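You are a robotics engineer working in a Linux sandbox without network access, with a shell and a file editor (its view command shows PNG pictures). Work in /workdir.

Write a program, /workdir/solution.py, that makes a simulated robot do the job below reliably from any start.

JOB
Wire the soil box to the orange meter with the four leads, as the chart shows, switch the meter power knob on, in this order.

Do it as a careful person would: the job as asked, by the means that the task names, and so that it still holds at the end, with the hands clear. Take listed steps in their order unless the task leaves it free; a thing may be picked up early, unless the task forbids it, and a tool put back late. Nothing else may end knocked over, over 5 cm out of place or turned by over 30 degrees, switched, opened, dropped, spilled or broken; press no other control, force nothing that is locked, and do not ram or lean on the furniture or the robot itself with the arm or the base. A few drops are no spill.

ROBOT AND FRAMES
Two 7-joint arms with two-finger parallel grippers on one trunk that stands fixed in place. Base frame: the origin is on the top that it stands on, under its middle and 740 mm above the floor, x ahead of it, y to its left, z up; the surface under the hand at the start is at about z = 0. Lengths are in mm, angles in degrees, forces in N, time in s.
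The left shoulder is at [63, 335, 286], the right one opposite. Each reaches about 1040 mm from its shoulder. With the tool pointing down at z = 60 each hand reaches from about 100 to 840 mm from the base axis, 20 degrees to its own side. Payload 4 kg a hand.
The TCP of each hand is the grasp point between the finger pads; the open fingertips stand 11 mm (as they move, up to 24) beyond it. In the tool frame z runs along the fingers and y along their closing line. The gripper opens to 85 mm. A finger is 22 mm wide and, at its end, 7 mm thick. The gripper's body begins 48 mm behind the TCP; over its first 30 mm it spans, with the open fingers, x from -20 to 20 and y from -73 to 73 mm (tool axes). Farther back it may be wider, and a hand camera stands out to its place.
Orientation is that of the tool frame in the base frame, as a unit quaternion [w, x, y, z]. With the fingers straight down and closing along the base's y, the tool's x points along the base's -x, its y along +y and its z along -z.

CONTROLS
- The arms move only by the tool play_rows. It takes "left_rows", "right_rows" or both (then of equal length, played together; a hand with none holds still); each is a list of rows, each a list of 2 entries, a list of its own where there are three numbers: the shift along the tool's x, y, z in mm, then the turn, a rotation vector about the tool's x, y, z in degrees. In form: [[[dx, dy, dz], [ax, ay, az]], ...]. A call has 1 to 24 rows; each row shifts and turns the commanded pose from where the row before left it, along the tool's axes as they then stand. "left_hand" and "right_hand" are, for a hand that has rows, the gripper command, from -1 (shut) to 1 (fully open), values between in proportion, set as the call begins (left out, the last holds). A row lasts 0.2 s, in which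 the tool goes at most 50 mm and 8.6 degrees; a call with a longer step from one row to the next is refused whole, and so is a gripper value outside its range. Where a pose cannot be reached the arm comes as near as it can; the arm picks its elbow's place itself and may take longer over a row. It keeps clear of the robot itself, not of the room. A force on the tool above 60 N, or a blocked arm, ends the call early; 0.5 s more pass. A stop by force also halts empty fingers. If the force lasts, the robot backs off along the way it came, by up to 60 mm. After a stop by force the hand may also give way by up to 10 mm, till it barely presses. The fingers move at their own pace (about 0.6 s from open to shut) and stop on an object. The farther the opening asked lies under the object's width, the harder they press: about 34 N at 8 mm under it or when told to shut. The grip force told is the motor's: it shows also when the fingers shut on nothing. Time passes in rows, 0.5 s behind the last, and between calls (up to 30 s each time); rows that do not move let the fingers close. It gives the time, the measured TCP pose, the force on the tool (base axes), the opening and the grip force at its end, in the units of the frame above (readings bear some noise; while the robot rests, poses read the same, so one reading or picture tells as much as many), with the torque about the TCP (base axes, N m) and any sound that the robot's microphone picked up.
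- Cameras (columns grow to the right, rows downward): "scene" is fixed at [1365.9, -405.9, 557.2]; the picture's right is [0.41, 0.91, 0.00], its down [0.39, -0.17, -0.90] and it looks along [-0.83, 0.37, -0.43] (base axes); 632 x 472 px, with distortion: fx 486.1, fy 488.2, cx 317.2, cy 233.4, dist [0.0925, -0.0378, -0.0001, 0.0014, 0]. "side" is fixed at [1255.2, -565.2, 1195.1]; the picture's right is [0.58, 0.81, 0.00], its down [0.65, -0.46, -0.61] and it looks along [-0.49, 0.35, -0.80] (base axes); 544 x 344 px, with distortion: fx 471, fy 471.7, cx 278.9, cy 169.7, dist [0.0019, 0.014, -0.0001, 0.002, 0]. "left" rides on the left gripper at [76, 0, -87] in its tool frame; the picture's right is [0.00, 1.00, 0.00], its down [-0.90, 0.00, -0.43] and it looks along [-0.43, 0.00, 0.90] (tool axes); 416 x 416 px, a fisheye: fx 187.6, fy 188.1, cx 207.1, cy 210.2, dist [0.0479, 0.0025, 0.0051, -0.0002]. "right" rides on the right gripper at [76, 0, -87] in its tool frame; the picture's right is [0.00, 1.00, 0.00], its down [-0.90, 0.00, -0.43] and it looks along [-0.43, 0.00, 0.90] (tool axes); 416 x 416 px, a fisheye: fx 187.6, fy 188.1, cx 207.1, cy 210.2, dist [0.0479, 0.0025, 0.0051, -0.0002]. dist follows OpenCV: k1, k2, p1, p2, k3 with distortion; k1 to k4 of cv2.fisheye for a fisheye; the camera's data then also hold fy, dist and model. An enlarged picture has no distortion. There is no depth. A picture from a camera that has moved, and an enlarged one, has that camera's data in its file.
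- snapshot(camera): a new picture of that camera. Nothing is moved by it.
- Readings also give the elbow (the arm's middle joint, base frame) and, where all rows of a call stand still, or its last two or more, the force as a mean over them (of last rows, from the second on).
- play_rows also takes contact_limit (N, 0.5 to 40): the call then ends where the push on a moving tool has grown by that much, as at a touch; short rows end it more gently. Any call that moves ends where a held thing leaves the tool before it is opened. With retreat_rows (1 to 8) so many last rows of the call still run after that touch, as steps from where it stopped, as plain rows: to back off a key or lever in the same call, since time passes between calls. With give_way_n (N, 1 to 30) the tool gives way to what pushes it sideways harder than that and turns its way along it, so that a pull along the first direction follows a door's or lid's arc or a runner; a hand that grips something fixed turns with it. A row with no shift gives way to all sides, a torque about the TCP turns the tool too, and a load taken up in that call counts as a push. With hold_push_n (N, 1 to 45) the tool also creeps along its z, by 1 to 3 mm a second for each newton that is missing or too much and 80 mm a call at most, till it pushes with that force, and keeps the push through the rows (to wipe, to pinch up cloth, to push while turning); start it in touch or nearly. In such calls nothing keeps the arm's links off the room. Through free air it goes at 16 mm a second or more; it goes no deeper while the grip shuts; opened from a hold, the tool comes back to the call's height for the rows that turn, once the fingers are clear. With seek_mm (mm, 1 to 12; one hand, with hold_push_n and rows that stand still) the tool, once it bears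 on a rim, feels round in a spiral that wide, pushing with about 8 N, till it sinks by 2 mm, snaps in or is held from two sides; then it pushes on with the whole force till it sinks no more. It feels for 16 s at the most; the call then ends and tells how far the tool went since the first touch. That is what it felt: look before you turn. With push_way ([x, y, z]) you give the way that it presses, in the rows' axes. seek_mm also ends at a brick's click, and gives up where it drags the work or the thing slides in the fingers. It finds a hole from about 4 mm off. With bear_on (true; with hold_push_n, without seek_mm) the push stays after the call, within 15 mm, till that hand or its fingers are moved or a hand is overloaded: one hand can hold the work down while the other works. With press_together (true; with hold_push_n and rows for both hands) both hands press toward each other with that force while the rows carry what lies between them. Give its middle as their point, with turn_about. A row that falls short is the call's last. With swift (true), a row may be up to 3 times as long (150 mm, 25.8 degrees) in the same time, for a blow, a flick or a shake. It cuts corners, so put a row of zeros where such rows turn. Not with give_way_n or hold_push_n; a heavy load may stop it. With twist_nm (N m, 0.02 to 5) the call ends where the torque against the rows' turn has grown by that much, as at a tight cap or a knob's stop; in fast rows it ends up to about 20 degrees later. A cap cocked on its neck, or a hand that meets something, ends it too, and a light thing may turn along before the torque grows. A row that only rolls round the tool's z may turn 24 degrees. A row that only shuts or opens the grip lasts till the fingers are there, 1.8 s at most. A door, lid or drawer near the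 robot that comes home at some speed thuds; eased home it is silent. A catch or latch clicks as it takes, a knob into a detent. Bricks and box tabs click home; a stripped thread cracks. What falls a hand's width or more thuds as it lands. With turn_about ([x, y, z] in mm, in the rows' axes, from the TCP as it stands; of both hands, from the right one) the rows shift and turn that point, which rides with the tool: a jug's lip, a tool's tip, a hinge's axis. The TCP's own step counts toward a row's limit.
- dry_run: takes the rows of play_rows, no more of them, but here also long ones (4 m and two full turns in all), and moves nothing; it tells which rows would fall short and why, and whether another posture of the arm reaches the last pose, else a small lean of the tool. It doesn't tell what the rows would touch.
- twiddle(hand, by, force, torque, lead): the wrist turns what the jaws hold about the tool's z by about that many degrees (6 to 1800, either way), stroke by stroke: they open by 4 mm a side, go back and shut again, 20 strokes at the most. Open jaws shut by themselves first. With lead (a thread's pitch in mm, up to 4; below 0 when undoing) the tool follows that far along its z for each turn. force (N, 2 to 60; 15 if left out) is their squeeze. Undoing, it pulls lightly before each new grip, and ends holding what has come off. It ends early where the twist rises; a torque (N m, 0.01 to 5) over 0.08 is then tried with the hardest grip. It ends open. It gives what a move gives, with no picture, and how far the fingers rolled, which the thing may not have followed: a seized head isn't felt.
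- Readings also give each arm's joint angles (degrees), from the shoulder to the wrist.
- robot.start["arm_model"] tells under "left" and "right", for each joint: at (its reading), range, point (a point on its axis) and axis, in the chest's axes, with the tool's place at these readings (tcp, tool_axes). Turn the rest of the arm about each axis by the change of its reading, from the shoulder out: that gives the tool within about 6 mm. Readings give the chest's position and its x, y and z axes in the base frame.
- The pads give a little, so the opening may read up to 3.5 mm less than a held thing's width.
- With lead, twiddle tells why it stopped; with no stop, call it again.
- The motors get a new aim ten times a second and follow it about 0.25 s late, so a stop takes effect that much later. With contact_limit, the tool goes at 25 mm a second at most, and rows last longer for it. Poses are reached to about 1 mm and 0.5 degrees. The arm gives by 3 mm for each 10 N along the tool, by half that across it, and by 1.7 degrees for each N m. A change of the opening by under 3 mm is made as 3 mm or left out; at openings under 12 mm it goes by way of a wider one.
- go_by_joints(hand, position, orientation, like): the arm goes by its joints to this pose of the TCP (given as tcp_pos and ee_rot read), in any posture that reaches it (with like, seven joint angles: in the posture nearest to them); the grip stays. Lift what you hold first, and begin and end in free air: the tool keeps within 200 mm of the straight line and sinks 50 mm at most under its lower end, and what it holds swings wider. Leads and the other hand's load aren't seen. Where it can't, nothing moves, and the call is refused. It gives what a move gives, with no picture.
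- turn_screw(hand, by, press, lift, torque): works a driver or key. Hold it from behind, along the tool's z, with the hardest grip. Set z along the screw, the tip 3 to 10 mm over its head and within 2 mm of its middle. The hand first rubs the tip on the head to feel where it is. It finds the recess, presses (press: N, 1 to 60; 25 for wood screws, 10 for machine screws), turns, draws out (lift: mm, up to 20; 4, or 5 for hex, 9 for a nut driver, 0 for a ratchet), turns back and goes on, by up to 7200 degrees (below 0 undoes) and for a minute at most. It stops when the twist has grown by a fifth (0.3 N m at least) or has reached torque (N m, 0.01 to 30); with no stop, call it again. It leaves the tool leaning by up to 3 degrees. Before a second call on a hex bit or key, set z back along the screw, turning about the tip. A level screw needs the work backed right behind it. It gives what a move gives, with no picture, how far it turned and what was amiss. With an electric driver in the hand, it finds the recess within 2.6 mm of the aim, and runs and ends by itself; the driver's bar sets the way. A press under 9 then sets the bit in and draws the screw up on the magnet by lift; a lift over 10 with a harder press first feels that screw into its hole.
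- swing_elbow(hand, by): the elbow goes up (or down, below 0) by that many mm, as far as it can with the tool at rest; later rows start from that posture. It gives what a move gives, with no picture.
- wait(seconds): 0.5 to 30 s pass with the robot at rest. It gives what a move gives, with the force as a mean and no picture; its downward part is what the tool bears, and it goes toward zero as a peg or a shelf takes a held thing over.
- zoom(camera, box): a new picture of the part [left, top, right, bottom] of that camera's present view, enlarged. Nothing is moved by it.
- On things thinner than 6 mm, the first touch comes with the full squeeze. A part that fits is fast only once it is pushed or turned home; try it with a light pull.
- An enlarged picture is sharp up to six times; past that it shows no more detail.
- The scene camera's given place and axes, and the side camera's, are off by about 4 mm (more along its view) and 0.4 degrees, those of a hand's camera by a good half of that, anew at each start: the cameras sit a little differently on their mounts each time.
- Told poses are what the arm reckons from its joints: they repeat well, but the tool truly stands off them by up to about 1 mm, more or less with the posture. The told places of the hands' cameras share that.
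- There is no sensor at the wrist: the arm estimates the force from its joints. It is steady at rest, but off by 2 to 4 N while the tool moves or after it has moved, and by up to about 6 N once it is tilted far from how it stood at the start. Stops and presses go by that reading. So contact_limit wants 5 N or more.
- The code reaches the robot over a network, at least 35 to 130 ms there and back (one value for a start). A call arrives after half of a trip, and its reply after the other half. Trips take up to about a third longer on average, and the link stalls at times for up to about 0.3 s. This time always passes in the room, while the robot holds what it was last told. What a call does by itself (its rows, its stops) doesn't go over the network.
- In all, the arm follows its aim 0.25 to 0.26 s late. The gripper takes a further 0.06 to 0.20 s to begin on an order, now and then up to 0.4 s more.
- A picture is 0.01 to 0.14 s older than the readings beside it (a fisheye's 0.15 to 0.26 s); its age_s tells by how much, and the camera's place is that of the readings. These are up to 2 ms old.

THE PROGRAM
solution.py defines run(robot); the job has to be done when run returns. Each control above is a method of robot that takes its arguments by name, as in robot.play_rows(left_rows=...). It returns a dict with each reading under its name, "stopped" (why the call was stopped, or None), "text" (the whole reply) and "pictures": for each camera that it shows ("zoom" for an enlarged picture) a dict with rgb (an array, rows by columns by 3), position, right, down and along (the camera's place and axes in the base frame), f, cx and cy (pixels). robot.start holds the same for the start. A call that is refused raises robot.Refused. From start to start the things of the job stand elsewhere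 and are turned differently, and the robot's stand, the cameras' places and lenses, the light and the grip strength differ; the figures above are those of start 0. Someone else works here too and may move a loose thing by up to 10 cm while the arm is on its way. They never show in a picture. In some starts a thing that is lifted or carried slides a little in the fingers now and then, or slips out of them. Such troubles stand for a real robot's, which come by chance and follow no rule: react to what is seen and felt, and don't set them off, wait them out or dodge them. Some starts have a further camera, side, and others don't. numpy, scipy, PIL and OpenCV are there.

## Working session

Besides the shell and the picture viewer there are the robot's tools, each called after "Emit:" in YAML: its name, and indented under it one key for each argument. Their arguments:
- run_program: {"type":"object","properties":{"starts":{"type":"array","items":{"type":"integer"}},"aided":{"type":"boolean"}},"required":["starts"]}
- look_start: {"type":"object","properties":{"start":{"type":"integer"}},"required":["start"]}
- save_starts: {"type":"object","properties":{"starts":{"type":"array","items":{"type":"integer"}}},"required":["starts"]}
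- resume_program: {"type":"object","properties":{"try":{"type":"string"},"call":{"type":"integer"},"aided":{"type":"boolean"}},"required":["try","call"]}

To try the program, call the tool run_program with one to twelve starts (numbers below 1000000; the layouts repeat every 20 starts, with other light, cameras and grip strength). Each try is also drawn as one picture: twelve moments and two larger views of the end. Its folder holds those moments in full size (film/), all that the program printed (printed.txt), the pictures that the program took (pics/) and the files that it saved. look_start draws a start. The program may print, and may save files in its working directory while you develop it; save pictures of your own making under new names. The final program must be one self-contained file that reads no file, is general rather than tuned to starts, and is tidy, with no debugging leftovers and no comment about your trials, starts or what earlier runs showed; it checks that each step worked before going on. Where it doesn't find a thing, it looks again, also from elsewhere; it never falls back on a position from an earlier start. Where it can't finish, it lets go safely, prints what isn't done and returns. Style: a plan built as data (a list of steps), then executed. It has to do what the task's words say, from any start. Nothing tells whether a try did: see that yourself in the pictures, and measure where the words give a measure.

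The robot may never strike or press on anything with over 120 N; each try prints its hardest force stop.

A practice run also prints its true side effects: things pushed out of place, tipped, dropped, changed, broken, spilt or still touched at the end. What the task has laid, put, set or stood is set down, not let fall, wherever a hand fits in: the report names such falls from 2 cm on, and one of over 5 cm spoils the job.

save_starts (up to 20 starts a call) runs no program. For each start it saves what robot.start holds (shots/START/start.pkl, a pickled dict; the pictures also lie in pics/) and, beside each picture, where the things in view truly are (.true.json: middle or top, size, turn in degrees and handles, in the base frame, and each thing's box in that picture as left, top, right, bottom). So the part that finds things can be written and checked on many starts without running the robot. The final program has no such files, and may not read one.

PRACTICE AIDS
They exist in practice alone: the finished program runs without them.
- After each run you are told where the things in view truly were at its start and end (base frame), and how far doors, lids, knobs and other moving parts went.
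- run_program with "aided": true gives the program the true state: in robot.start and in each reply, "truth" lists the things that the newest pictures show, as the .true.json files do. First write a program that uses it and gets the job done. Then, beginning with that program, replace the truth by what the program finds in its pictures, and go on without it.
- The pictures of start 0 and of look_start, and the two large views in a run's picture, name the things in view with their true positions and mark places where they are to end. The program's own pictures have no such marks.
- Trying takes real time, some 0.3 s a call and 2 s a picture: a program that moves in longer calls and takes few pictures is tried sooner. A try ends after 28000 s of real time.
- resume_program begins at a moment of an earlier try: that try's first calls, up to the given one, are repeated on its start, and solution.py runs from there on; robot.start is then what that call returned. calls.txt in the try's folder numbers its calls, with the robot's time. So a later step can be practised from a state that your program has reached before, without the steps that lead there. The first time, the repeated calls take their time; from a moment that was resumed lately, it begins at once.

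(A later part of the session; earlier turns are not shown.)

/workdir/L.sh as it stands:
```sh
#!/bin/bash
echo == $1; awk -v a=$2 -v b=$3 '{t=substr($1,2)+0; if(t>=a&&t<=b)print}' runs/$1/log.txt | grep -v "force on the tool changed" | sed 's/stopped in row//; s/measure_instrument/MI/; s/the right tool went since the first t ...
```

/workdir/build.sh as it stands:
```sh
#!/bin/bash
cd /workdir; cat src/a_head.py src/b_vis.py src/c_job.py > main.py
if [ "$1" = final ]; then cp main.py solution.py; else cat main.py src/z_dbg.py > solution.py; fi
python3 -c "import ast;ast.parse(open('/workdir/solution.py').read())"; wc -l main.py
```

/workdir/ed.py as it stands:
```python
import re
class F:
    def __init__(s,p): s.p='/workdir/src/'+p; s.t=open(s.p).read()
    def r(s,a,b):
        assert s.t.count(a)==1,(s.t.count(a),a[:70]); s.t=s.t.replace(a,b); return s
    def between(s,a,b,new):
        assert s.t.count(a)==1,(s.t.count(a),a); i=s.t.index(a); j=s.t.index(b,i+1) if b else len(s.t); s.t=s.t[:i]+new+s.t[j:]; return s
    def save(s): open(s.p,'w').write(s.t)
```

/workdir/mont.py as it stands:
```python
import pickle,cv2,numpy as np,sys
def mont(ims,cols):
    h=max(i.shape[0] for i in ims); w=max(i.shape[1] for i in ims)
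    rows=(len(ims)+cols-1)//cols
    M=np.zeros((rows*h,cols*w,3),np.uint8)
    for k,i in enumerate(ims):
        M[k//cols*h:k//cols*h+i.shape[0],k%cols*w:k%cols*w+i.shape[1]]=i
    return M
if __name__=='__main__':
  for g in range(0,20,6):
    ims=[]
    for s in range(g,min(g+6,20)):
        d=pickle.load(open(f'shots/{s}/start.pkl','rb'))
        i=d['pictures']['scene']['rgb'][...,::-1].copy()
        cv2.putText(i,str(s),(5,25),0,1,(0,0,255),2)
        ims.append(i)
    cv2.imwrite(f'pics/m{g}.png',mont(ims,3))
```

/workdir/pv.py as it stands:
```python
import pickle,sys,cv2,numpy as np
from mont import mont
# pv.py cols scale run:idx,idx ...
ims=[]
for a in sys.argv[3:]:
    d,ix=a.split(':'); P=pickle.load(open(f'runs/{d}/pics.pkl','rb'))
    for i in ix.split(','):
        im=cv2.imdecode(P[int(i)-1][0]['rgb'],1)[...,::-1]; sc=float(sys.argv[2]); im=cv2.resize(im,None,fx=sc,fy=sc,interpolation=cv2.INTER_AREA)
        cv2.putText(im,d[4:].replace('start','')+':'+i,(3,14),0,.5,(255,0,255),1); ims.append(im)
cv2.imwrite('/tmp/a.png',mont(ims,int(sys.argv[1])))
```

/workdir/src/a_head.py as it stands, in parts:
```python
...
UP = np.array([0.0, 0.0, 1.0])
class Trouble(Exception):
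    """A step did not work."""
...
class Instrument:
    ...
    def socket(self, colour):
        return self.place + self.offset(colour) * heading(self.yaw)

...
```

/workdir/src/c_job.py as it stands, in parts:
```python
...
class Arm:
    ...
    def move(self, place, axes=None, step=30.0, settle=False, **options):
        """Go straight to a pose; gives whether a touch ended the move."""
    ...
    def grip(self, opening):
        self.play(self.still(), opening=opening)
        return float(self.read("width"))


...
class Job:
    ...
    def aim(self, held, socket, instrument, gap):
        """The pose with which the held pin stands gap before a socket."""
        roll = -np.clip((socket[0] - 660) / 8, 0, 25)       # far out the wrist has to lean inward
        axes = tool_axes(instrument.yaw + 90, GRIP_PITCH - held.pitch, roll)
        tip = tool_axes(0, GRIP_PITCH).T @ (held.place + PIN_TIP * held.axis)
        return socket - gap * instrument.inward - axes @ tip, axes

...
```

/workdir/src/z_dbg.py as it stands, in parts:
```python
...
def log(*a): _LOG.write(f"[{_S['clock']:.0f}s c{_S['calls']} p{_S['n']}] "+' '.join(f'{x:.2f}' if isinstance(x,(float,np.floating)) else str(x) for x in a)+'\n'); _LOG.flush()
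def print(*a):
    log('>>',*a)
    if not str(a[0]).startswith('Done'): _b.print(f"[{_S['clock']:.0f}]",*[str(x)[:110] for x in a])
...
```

Emit:
run_program:
  starts: [54,57,58,67,60,61,62,63,72,75]

```text
start 54: the program ran to its end; ended at 532 s after 476 calls; force stops 0; side effects: none; picture: runs/017_start54/film.png
truly, at the start (base frame, mm): red lead middle [295.0, -199.0, 6.0]; red plug middle [457.0, -225.0, 10.0], turned -92.0 degrees; red plug middle [459.0, -185.0, 10.0], turned -92.0 degrees; yellow lead middle [819.0, -200.0, 6.0]; yellow plug middle [656.0, -221.0, 10.0], turned 90.0 degrees; yellow plug middle [656.0, -181.0, 10.0], turned 90.0 degrees; green lead middle [292.0, -279.0, 6.0]; green plug middle [454.0, -305.0, 10.0], turned -92.0 degrees; green plug middle [456.0, -265.0, 10.0], turned -92.0 degrees; blue lead middle [819.0, -280.0, 6.0]; blue plug middle [657.0, -301.0, 10.0], turned 90.0 degrees; blue plug middle [656.0, -261.0, 10.0], turned 90.0 degrees; meter power knob middle [470.0, -78.0, 97.0], turned to 0.0 degrees (shut 0.0, open 120.0); resistivity meter middle [410.0, -65.0, 44.0], turned 0.0 degrees; left lead tray middle [323.0, -240.0, 4.0], turned -2.0 degrees; wiring chart middle [563.0, 209.0, 133.0], turned 0.0 degrees
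truly, at the end (base frame, mm): red lead middle [481.0, -285.0, 16.0]; red plug middle [605.0, -141.0, 40.0], turned 0.0 degrees; red plug middle [336.0, -143.0, 40.0], turned 1.0 degrees; yellow lead middle [571.0, -247.0, 22.0]; yellow plug middle [436.0, -142.0, 40.0], turned 1.0 degrees; yellow plug middle [675.0, -141.0, 40.0], turned 0.0 degrees; green lead middle [615.0, -288.0, 16.0]; green plug middle [745.0, -141.0, 40.0], turned 0.0 degrees; green plug middle [485.0, -142.0, 40.0], turned 0.0 degrees; blue lead middle [599.0, -247.0, 21.0]; blue plug middle [386.0, -143.0, 40.0], turned 1.0 degrees; blue plug middle [815.0, -141.0, 40.0], turned -1.0 degrees; meter power knob middle [470.0, -78.0, 97.0], turned to 120.0 degrees (shut 0.0, open 120.0); soil box middle [711.0, -86.0, 35.0], turned 0.0 degrees; resistivity meter middle [410.0, -65.0, 44.0], turned 0.0 degrees; right lead tray middle [790.0, -239.0, 4.0], turned 0.0 degrees
truly, parts that move: meter power knob turns from 0 (shut) to 120 (open) degrees: 0 at the start, 0 to 120 on the way, 120 at the end
end 532.3 real 1109

start 57: the program ran to its end; ended at 548 s after 489 calls; force stops 0; side effects: none; picture: runs/017_start57/film.png
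truly, at the start (base frame, mm): red lead middle [294.0, -216.0, 6.0]; red plug middle [456.0, -239.0, 10.0], turned -91.0 degrees; red plug middle [457.0, -199.0, 10.0], turned -91.0 degrees; yellow lead middle [816.0, -204.0, 6.0]; yellow plug middle [652.0, -217.0, 10.0], turned 87.0 degrees; yellow plug middle [654.0, -177.0, 10.0], turned 87.0 degrees; green lead middle [293.0, -296.0, 6.0]; green plug middle [455.0, -319.0, 10.0], turned -91.0 degrees; green plug middle [456.0, -279.0, 10.0], turned -91.0 degrees; blue lead middle [812.0, -284.0, 6.0]; blue plug middle [649.0, -296.0, 10.0], turned 87.0 degrees; blue plug middle [650.0, -256.0, 10.0], turned 87.0 degrees; meter power knob middle [470.0, -78.0, 97.0], turned to 0.0 degrees (shut 0.0, open 120.0); wiring chart middle [564.0, 198.0, 133.0], turned 0.0 degrees; resistivity meter middle [410.0, -65.0, 44.0], turned 0.0 degrees; left lead tray middle [323.0, -257.0, 4.0], turned -1.0 degrees
truly, at the end (base frame, mm): red lead middle [476.0, -287.0, 16.0]; red plug middle [607.0, -142.0, 40.0], turned 0.0 degrees; red plug middle [336.0, -143.0, 40.0], turned 1.0 degrees; yellow lead middle [572.0, -244.0, 19.0]; yellow plug middle [436.0, -142.0, 40.0], turned 1.0 degrees; yellow plug middle [677.0, -142.0, 40.0], turned 0.0 degrees; green lead middle [615.0, -289.0, 16.0]; green plug middle [747.0, -142.0, 40.0], turned 0.0 degrees; green plug middle [486.0, -142.0, 40.0], turned 0.0 degrees; blue lead middle [600.0, -247.0, 21.0]; blue plug middle [386.0, -143.0, 40.0], turned 1.0 degrees; blue plug middle [817.0, -142.0, 40.0], turned -1.0 degrees; meter power knob middle [470.0, -78.0, 97.0], turned to 120.0 degrees (shut 0.0, open 120.0); wiring chart middle [564.0, 198.0, 133.0], turned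 0.0 degrees; soil box middle [712.0, -87.0, 35.0], turned 0.0 degrees; resistivity meter middle [410.0, -65.0, 44.0], turned 0.0 degrees
truly, parts that move: meter power knob turns from 0 (shut) to 120 (open) degrees: 0 at the start, 0 to 120 on the way, 120 at the end
end 548.3 real 1171

start 58: the program ran to its end; ended at 558 s after 463 calls; force stops 0; side effects: none; picture: runs/017_start58/film.png
truly, at the start (base frame, mm): red lead middle [297.0, -197.0, 6.0]; red plug middle [459.0, -216.0, 10.0], turned -90.0 degrees; red plug middle [459.0, -176.0, 10.0], turned -90.0 degrees; yellow lead middle [817.0, -195.0, 6.0]; yellow plug middle [655.0, -219.0, 10.0], turned 91.0 degrees; yellow plug middle [654.0, -179.0, 10.0], turned 91.0 degrees; green lead middle [297.0, -276.0, 6.0]; green plug middle [460.0, -296.0, 10.0], turned -90.0 degrees; green plug middle [460.0, -256.0, 10.0], turned -90.0 degrees; blue lead middle [819.0, -275.0, 6.0]; blue plug middle [656.0, -299.0, 10.0], turned 91.0 degrees; blue plug middle [656.0, -259.0, 10.0], turned 91.0 degrees; meter power knob middle [470.0, -78.0, 97.0], turned to 0.0 degrees (shut 0.0, open 120.0); wiring chart middle [555.0, 200.0, 133.0], turned -2.0 degrees; resistivity meter middle [410.0, -65.0, 44.0], turned 0.0 degrees; left lead tray middle [327.0, -237.0, 4.0], turned 0.0 degrees
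truly, at the end (base frame, mm): red lead middle [476.0, -285.0, 16.0]; red plug middle [606.0, -140.0, 40.0], turned 0.0 degrees; red plug middle [335.0, -142.0, 40.0], turned 0.0 degrees; yellow lead middle [571.0, -246.0, 22.0]; yellow plug middle [435.0, -142.0, 40.0], turned 0.0 degrees; yellow plug middle [676.0, -140.0, 40.0], turned 0.0 degrees; green lead middle [611.0, -288.0, 16.0]; green plug middle [746.0, -141.0, 40.0], turned -1.0 degrees; green plug middle [485.0, -142.0, 40.0], turned 0.0 degrees; blue lead middle [599.0, -246.0, 21.0]; blue plug middle [385.0, -142.0, 40.0], turned 0.0 degrees; blue plug middle [816.0, -141.0, 40.0], turned -1.0 degrees; meter power knob middle [470.0, -78.0, 97.0], turned to 120.0 degrees (shut 0.0, open 120.0); soil box middle [711.0, -86.0, 35.0], turned 0.0 degrees; resistivity meter middle [410.0, -65.0, 44.0], turned 0.0 degrees; right lead tray middle [789.0, -236.0, 4.0], turned 1.0 degrees
truly, parts that move: meter power knob turns from 0 (shut) to 120 (open) degrees: 0 at the start, 0 to 120 on the way, 120 at the end
end 558.3 real 1142

start 67: the program ran to its end; ended at 529 s after 460 calls; force stops 0; side effects: none; picture: runs/017_start67/film.png
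truly, at the start (base frame, mm): red lead middle [310.0, -206.0, 6.0]; red plug middle [471.0, -236.0, 10.0], turned -94.0 degrees; red plug middle [474.0, -196.0, 10.0], turned -94.0 degrees; yellow lead middle [808.0, -226.0, 6.0]; yellow plug middle [645.0, -238.0, 10.0], turned 87.0 degrees; yellow plug middle [647.0, -198.0, 10.0], turned 87.0 degrees; green lead middle [305.0, -286.0, 6.0]; green plug middle [466.0, -316.0, 10.0], turned -94.0 degrees; green plug middle [468.0, -276.0, 10.0], turned -94.0 degrees; blue lead middle [804.0, -305.0, 6.0]; blue plug middle [641.0, -318.0, 10.0], turned 87.0 degrees; blue plug middle [643.0, -278.0, 10.0], turned 87.0 degrees; meter power knob middle [466.0, -74.0, 97.0], turned to 0.0 degrees (shut 0.0, open 120.0); wiring chart middle [532.0, 201.0, 133.0], turned 0.0 degrees; resistivity meter middle [406.0, -60.0, 44.0], turned -1.0 degrees; left lead tray middle [337.0, -248.0, 4.0], turned -4.0 degrees
truly, at the end (base frame, mm): red lead middle [471.0, -280.0, 17.0]; red plug middle [600.0, -134.0, 40.0], turned -2.0 degrees; red plug middle [330.0, -136.0, 40.0], turned -1.0 degrees; yellow lead middle [562.0, -249.0, 19.0]; yellow plug middle [430.0, -138.0, 40.0], turned -1.0 degrees; yellow plug middle [670.0, -136.0, 40.0], turned -2.0 degrees; green lead middle [613.0, -285.0, 17.0]; green plug middle [740.0, -138.0, 40.0], turned -2.0 degrees; green plug middle [480.0, -140.0, 40.0], turned -1.0 degrees; blue lead middle [591.0, -246.0, 21.0]; blue plug middle [380.0, -137.0, 40.0], turned -1.0 degrees; blue plug middle [810.0, -140.0, 40.0], turned -2.0 degrees; meter power knob middle [466.0, -74.0, 97.0], turned to 120.0 degrees (shut 0.0, open 120.0); wiring chart middle [532.0, 201.0, 133.0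], turned 0.0 degrees; resistivity meter middle [406.0, -60.0, 44.0], turned -1.0 degrees; soil box middle [706.0, -82.0, 35.0], turned -1.0 degrees
truly, parts that move: meter power knob turns from 0 (shut) to 120 (open) degrees: 0 at the start, 0 to 120 on the way, 120 at the end
end 529.2 real 1041

start 60: the program ran to its end; ended at 547 s after 506 calls; force stops 0; side effects: none; picture: runs/017_start60/film.png
truly, at the start (base frame, mm): red lead middle [310.0, -225.0, 6.0]; red plug middle [473.0, -235.0, 10.0], turned -86.0 degrees; red plug middle [471.0, -195.0, 10.0], turned -87.0 degrees; yellow lead middle [826.0, -221.0, 6.0]; yellow plug middle [662.0, -226.0, 10.0], turned 85.0 degrees; yellow plug middle [666.0, -186.0, 10.0], turned 85.0 degrees; green lead middle [314.0, -305.0, 6.0]; green plug middle [478.0, -315.0, 10.0], turned -86.0 degrees; green plug middle [476.0, -275.0, 10.0], turned -87.0 degrees; blue lead middle [819.0, -300.0, 6.0]; blue plug middle [655.0, -306.0, 10.0], turned 85.0 degrees; blue plug middle [658.0, -266.0, 10.0], turned 85.0 degrees; meter power knob middle [470.0, -78.0, 97.0], turned to 0.0 degrees (shut 0.0, open 120.0); wiring chart middle [559.0, 196.0, 133.0], turned 0.0 degrees; resistivity meter middle [410.0, -65.0, 44.0], turned 0.0 degrees
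truly, at the end (base frame, mm): red lead middle [477.0, -286.0, 16.0]; red plug middle [605.0, -140.0, 40.0], turned 0.0 degrees; red plug middle [335.0, -142.0, 40.0], turned 0.0 degrees; yellow lead middle [570.0, -251.0, 21.0]; yellow plug middle [435.0, -143.0, 40.0], turned 0.0 degrees; yellow plug middle [675.0, -141.0, 40.0], turned 0.0 degrees; green lead middle [619.0, -288.0, 16.0]; green plug middle [745.0, -141.0, 40.0], turned 0.0 degrees; green plug middle [485.0, -142.0, 40.0], turned 0.0 degrees; blue lead middle [599.0, -248.0, 20.0]; blue plug middle [385.0, -142.0, 40.0], turned 1.0 degrees; blue plug middle [815.0, -141.0, 40.0], turned -1.0 degrees; meter power knob middle [470.0, -78.0, 97.0], turned to 120.0 degrees (shut 0.0, open 120.0); soil box middle [711.0, -86.0, 35.0], turned 0.0 degrees; resistivity meter middle [410.0, -65.0, 44.0], turned 0.0 degrees; left lead tray middle [342.0, -263.0, 4.0], turned 3.0 degrees
truly, parts that move: meter power knob turns from 0 (shut) to 120 (open) degrees: 0 at the start, 0 to 120 on the way, 120 at the end
end 546.6 real 1126

start 61: the program ran to its end; ended at 551 s after 468 calls; force stops 0; side effects: none; picture: runs/017_start61/film.png
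truly, at the start (base frame, mm): red lead middle [302.0, -200.0, 6.0]; red plug middle [465.0, -217.0, 10.0], turned -89.0 degrees; red plug middle [464.0, -177.0, 10.0], turned -89.0 degrees; yellow lead middle [805.0, -192.0, 6.0]; yellow plug middle [642.0, -213.0, 10.0], turned 90.0 degrees; yellow plug middle [642.0, -173.0, 10.0], turned 90.0 degrees; green lead middle [303.0, -280.0, 6.0]; green plug middle [466.0, -297.0, 10.0], turned -89.0 degrees; green plug middle [465.0, -257.0, 10.0], turned -89.0 degrees; blue lead middle [804.0, -272.0, 6.0]; blue plug middle [642.0, -293.0, 10.0], turned 90.0 degrees; blue plug middle [642.0, -253.0, 10.0], turned 90.0 degrees; meter power knob middle [470.0, -78.0, 97.0], turned to 0.0 degrees (shut 0.0, open 120.0); wiring chart middle [560.0, 200.0, 133.0], turned 0.0 degrees; resistivity meter middle [410.0, -65.0, 44.0], turned 0.0 degrees
truly, at the end (base frame, mm): red lead middle [474.0, -286.0, 16.0]; red plug middle [605.0, -140.0, 40.0], turned 0.0 degrees; red plug middle [335.0, -142.0, 40.0], turned 0.0 degrees; yellow lead middle [570.0, -243.0, 20.0]; yellow plug middle [435.0, -142.0, 40.0], turned 0.0 degrees; yellow plug middle [675.0, -140.0, 40.0], turned 0.0 degrees; green lead middle [611.0, -288.0, 16.0]; green plug middle [745.0, -140.0, 40.0], turned 0.0 degrees; green plug middle [485.0, -142.0, 40.0], turned 0.0 degrees; blue lead middle [599.0, -246.0, 21.0]; blue plug middle [385.0, -142.0, 40.0], turned 1.0 degrees; blue plug middle [815.0, -141.0, 40.0], turned -1.0 degrees; meter power knob middle [470.0, -78.0, 97.0], turned to 120.0 degrees (shut 0.0, open 120.0); soil box middle [711.0, -86.0, 35.0], turned 0.0 degrees; resistivity meter middle [410.0, -65.0, 44.0], turned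 0.0 degrees; right lead tray middle [775.0, -232.0, 4.0], turned 0.0 degrees
truly, parts that move: meter power knob turns from 0 (shut) to 120 (open) degrees: 0 at the start, 0 to 120 on the way, 120 at the end
end 550.9 real 1109

start 62: the program ran to its end; ended at 529 s after 466 calls; force stops 0; side effects: none; picture: runs/017_start62/film.png
truly, at the start (base frame, mm): red lead middle [311.0, -209.0, 6.0]; red plug middle [474.0, -218.0, 10.0], turned -86.0 degrees; red plug middle [472.0, -179.0, 10.0], turned -86.0 degrees; yellow lead middle [805.0, -215.0, 6.0]; yellow plug middle [642.0, -235.0, 10.0], turned 90.0 degrees; yellow plug middle [642.0, -195.0, 10.0], turned 90.0 degrees; green lead middle [316.0, -289.0, 6.0]; green plug middle [479.0, -298.0, 10.0], turned -86.0 degrees; green plug middle [477.0, -258.0, 10.0], turned -86.0 degrees; blue lead middle [805.0, -295.0, 6.0]; blue plug middle [642.0, -315.0, 10.0], turned 90.0 degrees; blue plug middle [642.0, -275.0, 10.0], turned 90.0 degrees; meter power knob middle [470.0, -78.0, 97.0], turned to 0.0 degrees (shut 0.0, open 120.0); resistivity meter middle [410.0, -65.0, 44.0], turned 0.0 degrees; left lead tray middle [343.0, -248.0, 4.0], turned 4.0 degrees; wiring chart middle [575.0, 198.0, 133.0], turned 1.0 degrees
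truly, at the end (base frame, mm): red lead middle [475.0, -286.0, 16.0]; red plug middle [606.0, -140.0, 40.0], turned 0.0 degrees; red plug middle [335.0, -142.0, 40.0], turned 0.0 degrees; yellow lead middle [569.0, -251.0, 19.0]; yellow plug middle [435.0, -142.0, 40.0], turned 0.0 degrees; yellow plug middle [676.0, -140.0, 40.0], turned 0.0 degrees; green lead middle [621.0, -287.0, 17.0]; green plug middle [746.0, -141.0, 40.0], turned 0.0 degrees; green plug middle [485.0, -143.0, 40.0], turned 0.0 degrees; blue lead middle [598.0, -248.0, 20.0]; blue plug middle [385.0, -142.0, 40.0], turned 0.0 degrees; blue plug middle [815.0, -141.0, 40.0], turned -1.0 degrees; meter power knob middle [470.0, -78.0, 97.0], turned to 120.0 degrees (shut 0.0, open 120.0); soil box middle [711.0, -86.0, 35.0], turned 0.0 degrees; resistivity meter middle [410.0, -65.0, 44.0], turned 0.0 degrees; right lead tray middle [775.0, -255.0, 4.0], turned 0.0 degrees
truly, parts that move: meter power knob turns from 0 (shut) to 120 (open) degrees: 0 at the start, 0 to 120 on the way, 120 at the end
end 529.3 real 1102

start 63: the program ran to its end; ended at 542 s after 471 calls; force stops 0; side effects: none; picture: runs/017_start63/film.png
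truly, at the start (base frame, mm): red lead middle [306.0, -198.0, 6.0]; red plug middle [469.0, -214.0, 10.0], turned -89.0 degrees; red plug middle [469.0, -175.0, 10.0], turned -89.0 degrees; yellow lead middle [809.0, -196.0, 6.0]; yellow plug middle [647.0, -224.0, 10.0], turned 93.0 degrees; yellow plug middle [645.0, -184.0, 10.0], turned 93.0 degrees; green lead middle [308.0, -278.0, 6.0]; green plug middle [471.0, -294.0, 10.0], turned -89.0 degrees; green plug middle [470.0, -255.0, 10.0], turned -89.0 degrees; blue lead middle [812.0, -276.0, 6.0]; blue plug middle [651.0, -304.0, 10.0], turned 93.0 degrees; blue plug middle [649.0, -264.0, 10.0], turned 93.0 degrees; meter power knob middle [470.0, -78.0, 97.0], turned to 0.0 degrees (shut 0.0, open 120.0); wiring chart middle [549.0, 208.0, 133.0], turned -1.0 degrees; resistivity meter middle [410.0, -65.0, 44.0], turned 0.0 degrees; left lead tray middle [337.0, -237.0, 4.0], turned 1.0 degrees
truly, at the end (base frame, mm): red lead middle [474.0, -286.0, 16.0]; red plug middle [606.0, -141.0, 40.0], turned 0.0 degrees; red plug middle [335.0, -143.0, 40.0], turned 0.0 degrees; yellow lead middle [570.0, -248.0, 19.0]; yellow plug middle [435.0, -143.0, 40.0], turned 0.0 degrees; yellow plug middle [676.0, -141.0, 40.0], turned 0.0 degrees; green lead middle [612.0, -288.0, 16.0]; green plug middle [746.0, -141.0, 40.0], turned -1.0 degrees; green plug middle [485.0, -142.0, 40.0], turned 0.0 degrees; blue lead middle [600.0, -248.0, 21.0]; blue plug middle [385.0, -143.0, 40.0], turned 1.0 degrees; blue plug middle [816.0, -142.0, 40.0], turned -1.0 degrees; meter power knob middle [470.0, -78.0, 97.0], turned to 120.0 degrees (shut 0.0, open 120.0); soil box middle [711.0, -86.0, 35.0], turned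 0.0 degrees; resistivity meter middle [410.0, -65.0, 44.0], turned 0.0 degrees; right lead tray middle [781.0, -237.0, 4.0], turned 3.0 degrees
truly, parts that move: meter power knob turns from 0 (shut) to 120 (open) degrees: 0 at the start, 0 to 120 on the way, 120 at the end
end 541.5 real 1089

start 72: the program ran to its end; ended at 536 s after 456 calls; force stops 0; side effects: none; picture: runs/017_start72/film.png
truly, at the start (base frame, mm): red lead middle [300.0, -203.0, 6.0]; red plug middle [461.0, -232.0, 10.0], turned -93.0 degrees; red plug middle [464.0, -192.0, 10.0], turned -93.0 degrees; yellow lead middle [815.0, -208.0, 6.0]; yellow plug middle [651.0, -219.0, 10.0], turned 87.0 degrees; yellow plug middle [653.0, -179.0, 10.0], turned 87.0 degrees; green lead middle [295.0, -282.0, 6.0]; green plug middle [457.0, -311.0, 10.0], turned -93.0 degrees; green plug middle [459.0, -272.0, 10.0], turned -93.0 degrees; blue lead middle [810.0, -287.0, 6.0]; blue plug middle [647.0, -299.0, 10.0], turned 87.0 degrees; blue plug middle [649.0, -259.0, 10.0], turned 87.0 degrees; meter power knob middle [470.0, -78.0, 97.0], turned to 0.0 degrees (shut 0.0, open 120.0); wiring chart middle [561.0, 204.0, 133.0], turned 2.0 degrees; resistivity meter middle [410.0, -65.0, 44.0], turned 0.0 degrees; left lead tray middle [327.0, -244.0, 4.0], turned -3.0 degrees
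truly, at the end (base frame, mm): red lead middle [479.0, -285.0, 16.0]; red plug middle [605.0, -141.0, 40.0], turned 0.0 degrees; red plug middle [335.0, -142.0, 40.0], turned 0.0 degrees; yellow lead middle [571.0, -245.0, 19.0]; yellow plug middle [435.0, -143.0, 40.0], turned 1.0 degrees; yellow plug middle [675.0, -141.0, 40.0], turned 0.0 degrees; green lead middle [614.0, -289.0, 16.0]; green plug middle [745.0, -141.0, 40.0], turned 0.0 degrees; green plug middle [485.0, -143.0, 40.0], turned 0.0 degrees; blue lead middle [599.0, -247.0, 21.0]; blue plug middle [385.0, -142.0, 40.0], turned 1.0 degrees; blue plug middle [815.0, -141.0, 40.0], turned -1.0 degrees; meter power knob middle [470.0, -78.0, 97.0], turned to 120.0 degrees (shut 0.0, open 120.0); soil box middle [711.0, -86.0, 35.0], turned 0.0 degrees; resistivity meter middle [410.0, -65.0, 44.0], turned 0.0 degrees; right lead tray middle [783.0, -246.0, 4.0], turned -3.0 degrees
truly, parts that move: meter power knob turns from 0 (shut) to 120 (open) degrees: 0 at the start, 0 to 120 on the way, 120 at the end
end 536.3 real 1074

start 75: the program ran to its end; ended at 556 s after 466 calls; force stops 0; side effects: none; picture: runs/017_start75/film.png
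truly, at the start (base frame, mm): red lead middle [310.0, -223.0, 6.0]; red plug middle [473.0, -237.0, 10.0], turned -88.0 degrees; red plug middle [472.0, -197.0, 10.0], turned -88.0 degrees; yellow lead middle [814.0, -214.0, 6.0]; yellow plug middle [651.0, -235.0, 10.0], turned 90.0 degrees; yellow plug middle [651.0, -195.0, 10.0], turned 90.0 degrees; green lead middle [313.0, -303.0, 6.0]; green plug middle [476.0, -317.0, 10.0], turned -88.0 degrees; green plug middle [475.0, -277.0, 10.0], turned -88.0 degrees; blue lead middle [814.0, -294.0, 6.0]; blue plug middle [652.0, -315.0, 10.0], turned 90.0 degrees; blue plug middle [652.0, -274.0, 10.0], turned 90.0 degrees; meter power knob middle [470.0, -78.0, 97.0], turned to 0.0 degrees (shut 0.0, open 120.0); resistivity meter middle [410.0, -65.0, 44.0], turned 0.0 degrees; wiring chart middle [560.0, 200.0, 133.0], turned 0.0 degrees; left lead tray middle [341.0, -262.0, 4.0], turned 2.0 degrees
truly, at the end (base frame, mm): red lead middle [478.0, -286.0, 16.0]; red plug middle [606.0, -140.0, 40.0], turned 0.0 degrees; red plug middle [335.0, -142.0, 40.0], turned 0.0 degrees; yellow lead middle [554.0, -284.0, 17.0]; yellow plug middle [435.0, -143.0, 40.0], turned 0.0 degrees; yellow plug middle [676.0, -140.0, 40.0], turned 0.0 degrees; green lead middle [619.0, -288.0, 17.0]; green plug middle [746.0, -141.0, 40.0], turned 0.0 degrees; green plug middle [485.0, -142.0, 40.0], turned 0.0 degrees; blue lead middle [599.0, -249.0, 21.0]; blue plug middle [385.0, -142.0, 40.0], turned 1.0 degrees; blue plug middle [815.0, -141.0, 40.0], turned -1.0 degrees; meter power knob middle [470.0, -78.0, 97.0], turned to 120.0 degrees (shut 0.0, open 120.0); soil box middle [711.0, -86.0, 35.0], turned 0.0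 degrees; resistivity meter middle [410.0, -65.0, 44.0], turned 0.0 degrees; wiring chart middle [560.0, 200.0, 133.0], turned 0.0 degrees
truly, parts that move: meter power knob turns from 0 (shut) to 120 (open) degrees: 0 at the start, 0 to 120 on the way, 120 at the end
end 555.5 real 1161
```

```bash
cd /workdir; cat > st2.py <<'E'
import re,glob,numpy as np,sys
np.set_printoptions(linewidth=200,precision=2,suppress=True)
miss=[];peak=[];end=[];M=[];C=[];W=[];GZ=[];HP=[];MI=[];land=[]
for f in sorted(sum([glob.glob(f'runs/{p}_*/log.txt') for p in sys.argv[1:]],[])):
    for l in open(f):
        m=re.search(r'push (\S+) (True|False) (.*) pitch',l)
        if m:
            d=[tuple(map(float,x.split('/'))) for x in m.group(3).split()]
            if float(m.group(1))<10: miss.append(d[-1][0])
            else:
                peak.append(max(x[1] for x in d)); end.append(d[-1][0])
                if m.group(2)=='False': print(f[5:-8],l[:190].strip())
        if 'shove' in l or 'short' in l or 'reach' in l or 'blocked' in l: print(f[5:-8],l[:150].strip())
        if 'look_at_hand' in l: M.append(float(l.split()[-2])); HP.append(float(l.split()[-3][1:]))
        if 'line_up' in l: C.append(float(l.split(']')[2].split()[0]))
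        if ' grip 0 ' in l: W.append(float(l.split()[5])); GZ.append(float(l.split()[-1].strip(']')) if l.split()[-1]!=']' else float(l.split()[-2]))
        if 'measure_instrument' in l: MI+=re.findall(r"'([mr]\d\.\d+)'",l)
        if 'landing' in l and '(0, 20.0, 0)' not in l: land.append(l.split('landing')[1].split(')')[0].strip())
q=[0,2,10,50,90,98,100]
for n,a in dict(miss=miss,peak=peak,end=end,match=M,crisp=C,pitch=HP,width=[w for w in W if w>1],gz=[z for z in GZ if z<50],ring=[float(x[1:]) for x in MI if x[0]=='r'],seat=[float(x[1:]) for x in MI if x[0]=='m']).items(): print(n,len(a),np.percentile(a,q))
print(land)
E
python3 st2.py 017; ls runs/017_start57/film | tail -4
```

```text
017_start57 [92s c70 p21] push 48.00 False 0.2/2 1.7/3 3.5/5 4.6/9 7.3/8 7.9/13 8.5/15 9.0/18 10.3/22 11.2/24 12.8/26 14.8/26 18.1/26 pitch 4.22 [ -3.9 -26.3   3.4]
017_start57 [108s c86 p21] shove True
017_start60 [84s c61 p21] push 48.00 False 0.1/3 0.1/8 0.1/14 0.0/19 pitch 5.27 [ -2.4 -19.    4.3]
017_start60 [92s c71 p22] push 48.00 False 0.1/2 0.2/7 0.1/11 0.1/16 pitch 5.35 [ -1.9 -16.4   3.7]
017_start60 [102s c83 p23] push 48.00 False 0.3/-0 0.4/5 0.3/10 0.4/14 0.4/20 pitch 4.78 [ -2.6 -19.8   4.6]
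017_start60 [109s c93 p24] push 48.00 False 0.2/2 0.2/8 0.2/12 0.2/17 pitch 5.03 [ -2.5 -16.9   4.1]
miss 80 [-4.5  -2.72 -1.2  -0.2   0.5   0.94  1.6 ]
peak 85 [ 9.    9.68 11.   16.   20.6  24.64 29.  ]
end 85 [ 0.    0.17 12.44 13.7  14.36 15.4  18.1 ]
match 324 [0.6  0.68 0.75 0.83 0.86 0.87 0.88]
crisp 244 [0.77 0.82 0.86 0.95 1.01 1.05 1.1 ]
pitch 324 [ 0.  0.  0.  0. -0.  0.  0.]
width 90 [ 9.9  9.9 10.  12.  12.1 12.2 12.2]
gz 80 [28.8  28.9  29.39 30.   30.7  32.45 33.  ]
ring 440 [0.5  0.52 0.54 0.65 0.76 0.82 0.85]
seat 360 [0.74 0.75 0.76 0.85 0.88 0.89 0.89]
['(0, 20.0, 4', '(0, 20.0, -2', '(0, 20.0, 9', '(0, 20.0, -2', '(0, 20.0, 8', '(0, 20.0, -5', '(0, 20.0, 6', '(0, 20.0, 9', '(0, 20.0, 1']
08_281s.png
09_352s.png
10_459s.png
11_548s.png
```

View /workdir/runs/017_start57/film.png

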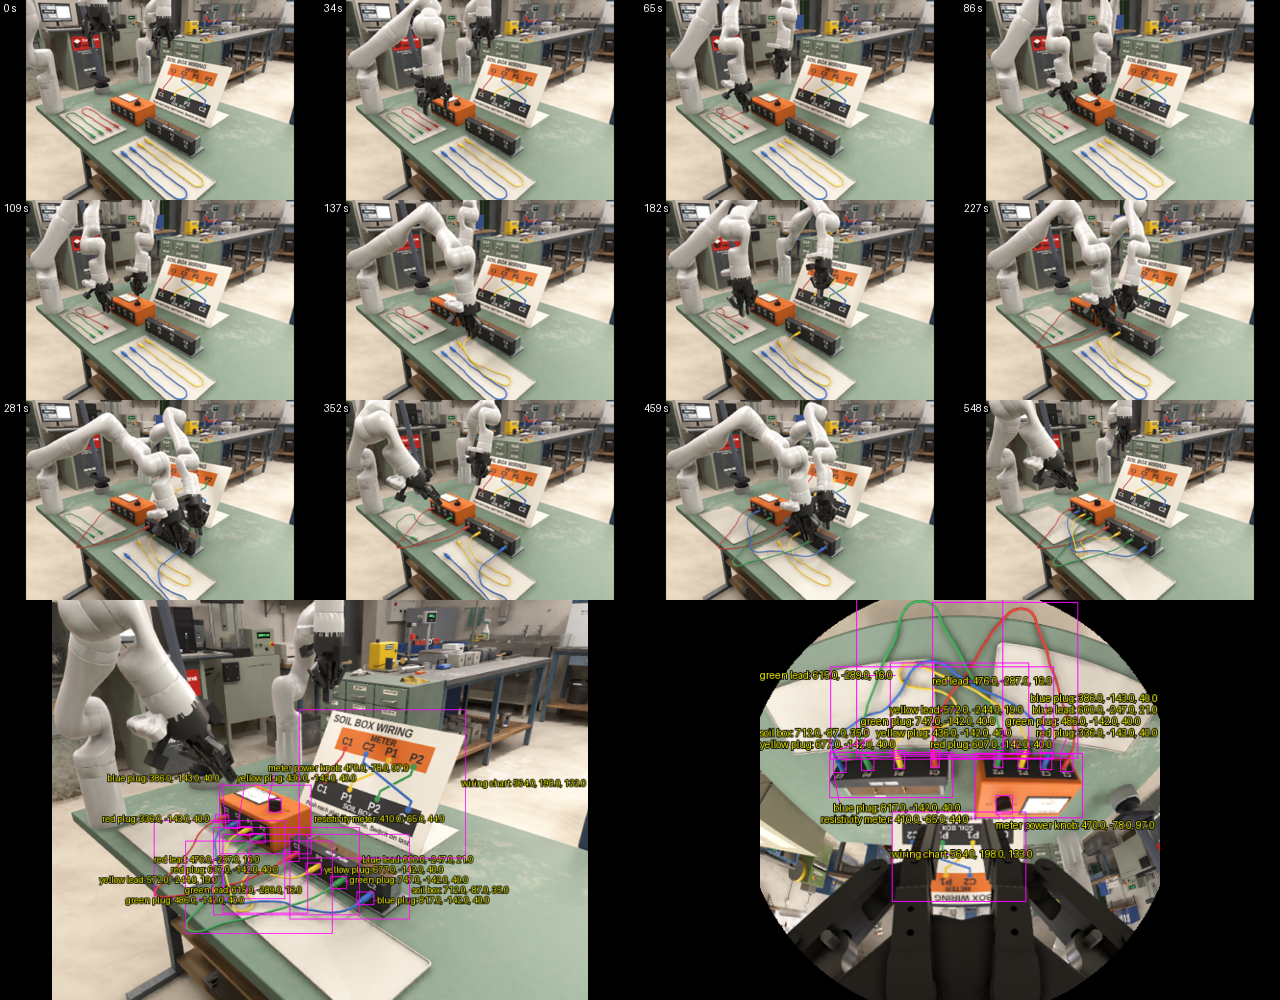

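```bash
cd /workdir; ./L.sh 017_start60 30 125 " MI |Done" | cut -c1-150; python3 pv.py 3 0.8 017_start60:18,21,25
```

```text
== 017_start60
[36s c19 p11] fit_mount [-1.44, -0.82, 3.67, -0.11, -0.12, 0.08] 8
[40s c24 p15] survey {'red': [P[469.3 -195.4 9.5] y3.5 p0.0, P[471.8 -235.1 9.5] y2.7 p0.0]}
[46s c28 p17] measure_plug red P[469.9 -194.3 7.7] y3.4 p0.0 
[46s c28 p17] landing (0, 20.0, 0) 0
[55s c34 p17] grip 0 12.10 31.6 [464.8 -194. 30.3]
[57s c36 p18] look_at_hand P[3. 0.2 -19.4] y0.1 p-0.0 0.86 12.1
[62s c39 p19] look_at_hand P[2.9 -0.2 -19.4] y1.0 p-0.0 0.84 12.1
[62s c39 p19] line_up [-0.5 -1. 0. ] 1.03 
[69s c42 p19] back_up [1.3 142.3 0.4]
[70s c44 p20] look_at_hand P[2.6 -0.2 -19.4] y1.4 p-0.0 0.85 12.1
[70s c44 p20] line_up [0.1 -0.1 0. ] 1.03 
[76s c51 p20] push 8.00 False -3.7/1 -0.7/1 -0.5/5 -0.5/11 pitch 5.67 [-1.9 -11.4 2.9]
[78s c54 p21] look_at_hand P[3.5 -0.3 -20. ] y1.8 p-0.0 0.85 12.1
[78s c54 p21] line_up [0.3 0.3 0. ] 0.91 
[84s c61 p21] push 48.00 False 0.1/3 0.1/8 0.1/14 0.0/19 pitch 5.27 [-2.4 -19. 4.3]
[86s c64 p22] look_at_hand P[3.8 -0.4 -20. ] y2.0 p-0.0 0.85 12.1
[86s c64 p22] line_up [-0. 0.1 -0. ] 0.91 
[92s c71 p22] push 48.00 False 0.1/2 0.2/7 0.1/11 0.1/16 pitch 5.35 [-1.9 -16.4 3.7]
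[94s c74 p23] look_at_hand P[3.6 -0.4 -20. ] y2.1 p-0.0 0.85 12.1
[94s c74 p23] line_up [-0.4 -0.4 0. ] 0.89 
[102s c83 p23] push 48.00 False 0.3/-0 0.4/5 0.3/10 0.4/14 0.4/20 pitch 4.78 [-2.6 -19.8 4.6]
[103s c86 p24] look_at_hand P[3.6 -0.3 -20. ] y2.2 p-0.0 0.84 12.1
[103s c86 p24] line_up [0.1 0.1 0. ] 0.96 
[109s c93 p24] push 48.00 False 0.2/2 0.2/8 0.2/12 0.2/17 pitch 5.03 [-2.5 -16.9 4.1]
[111s c96 p25] look_at_hand P[3.6 -0.1 -20. ] y2.1 p-0.0 0.84 12.1
[111s c96 p25] line_up [0.1 0.1 0. ] 0.98 
[119s c106 p25] ! ['heard: snap']
[121s c108 p25] push 48.00 True 0.9/2 2.7/2 4.0/5 6.1/6 7.8/8 8.4/11 9.1/14 9.8/18 13.9/15 pitch 5.11 [0. -14.8 4. ]
```

View /tmp/a.png

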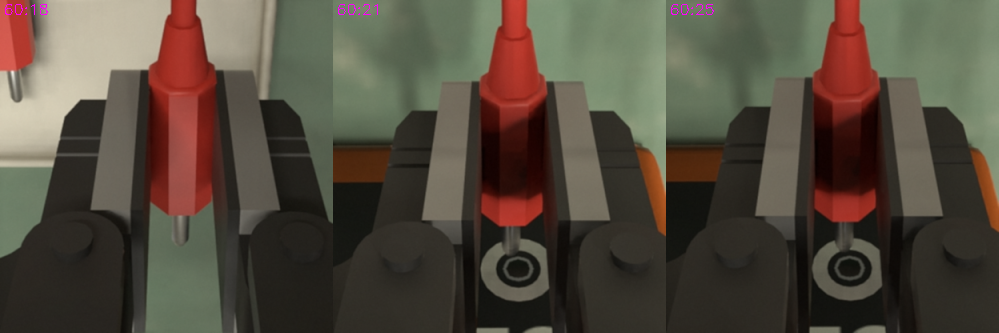

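```bash
cd /workdir; cp -r src src_v17; cat > e1.py <<'E'
from ed import F
h=F('a_head.py')
h.r('''TRIES = 6
''','''AIMS = [(0, 0), (-3, 0), (3, 0), (0, 3), (0, -3), (-3, 3), (3, -3), (3, 3), (-3, -3)]     # aside and up, in turn
TRIES = 6
''').save()
f=F('c_job.py')
f.r('(3, 2, 0.01, 1, 6)','(3, 2, 0.01, 0.01, 6)').r('(3, 2, 0.01, 1, 0.01)','(3, 2, 0.01, 0.01, 0.01)')
f.r('in ((0, 0), (0, 3), (0, -3), (3, 0), (-3, 0)):','in AIMS:').r('up * UP, instrument, 2), within=1.0)','up * UP, instrument, 2), within=0.7)')
f.save()
E
python3 e1.py; ./build.sh; cat > src/z_str.py <<'E'

_pi=Job.plug_in
def _drop(self,colour,held,instrument):
    rng=_S.setdefault('rng',np.random.default_rng(int(self.camera.lens['rgb'].sum())))
    key=(colour,instrument.name); seen=_S.setdefault('seen',set())
    if key not in seen and rng.random()<.5:
        arm=self.right; place,axes=self.aim(held,instrument.socket(colour),instrument,55)
        frac=min(1,rng.uniform(0.05,1.3))
        turn=Rotation.from_matrix(arm.axes.T@axes).as_rotvec()
        arm.move(arm.place+frac*(place+25*UP-arm.place),arm.axes@Rotation.from_rotvec(frac*turn).as_matrix(),step=25)
        if frac==1: arm.move(*self.aim(held,instrument.socket(colour),instrument,16),step=15)
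        arm.grip(22); arm.grip(0); seen.add(key)
        raise Trouble(f'DROP {colour} {instrument.name} {frac:.1f}')
    seen.add(key)
    return _pi(self,colour,held,instrument)
Job.plug_in=_drop
E
cat src/z_str.py >> solution.py
```

```text
1062 main.py
```

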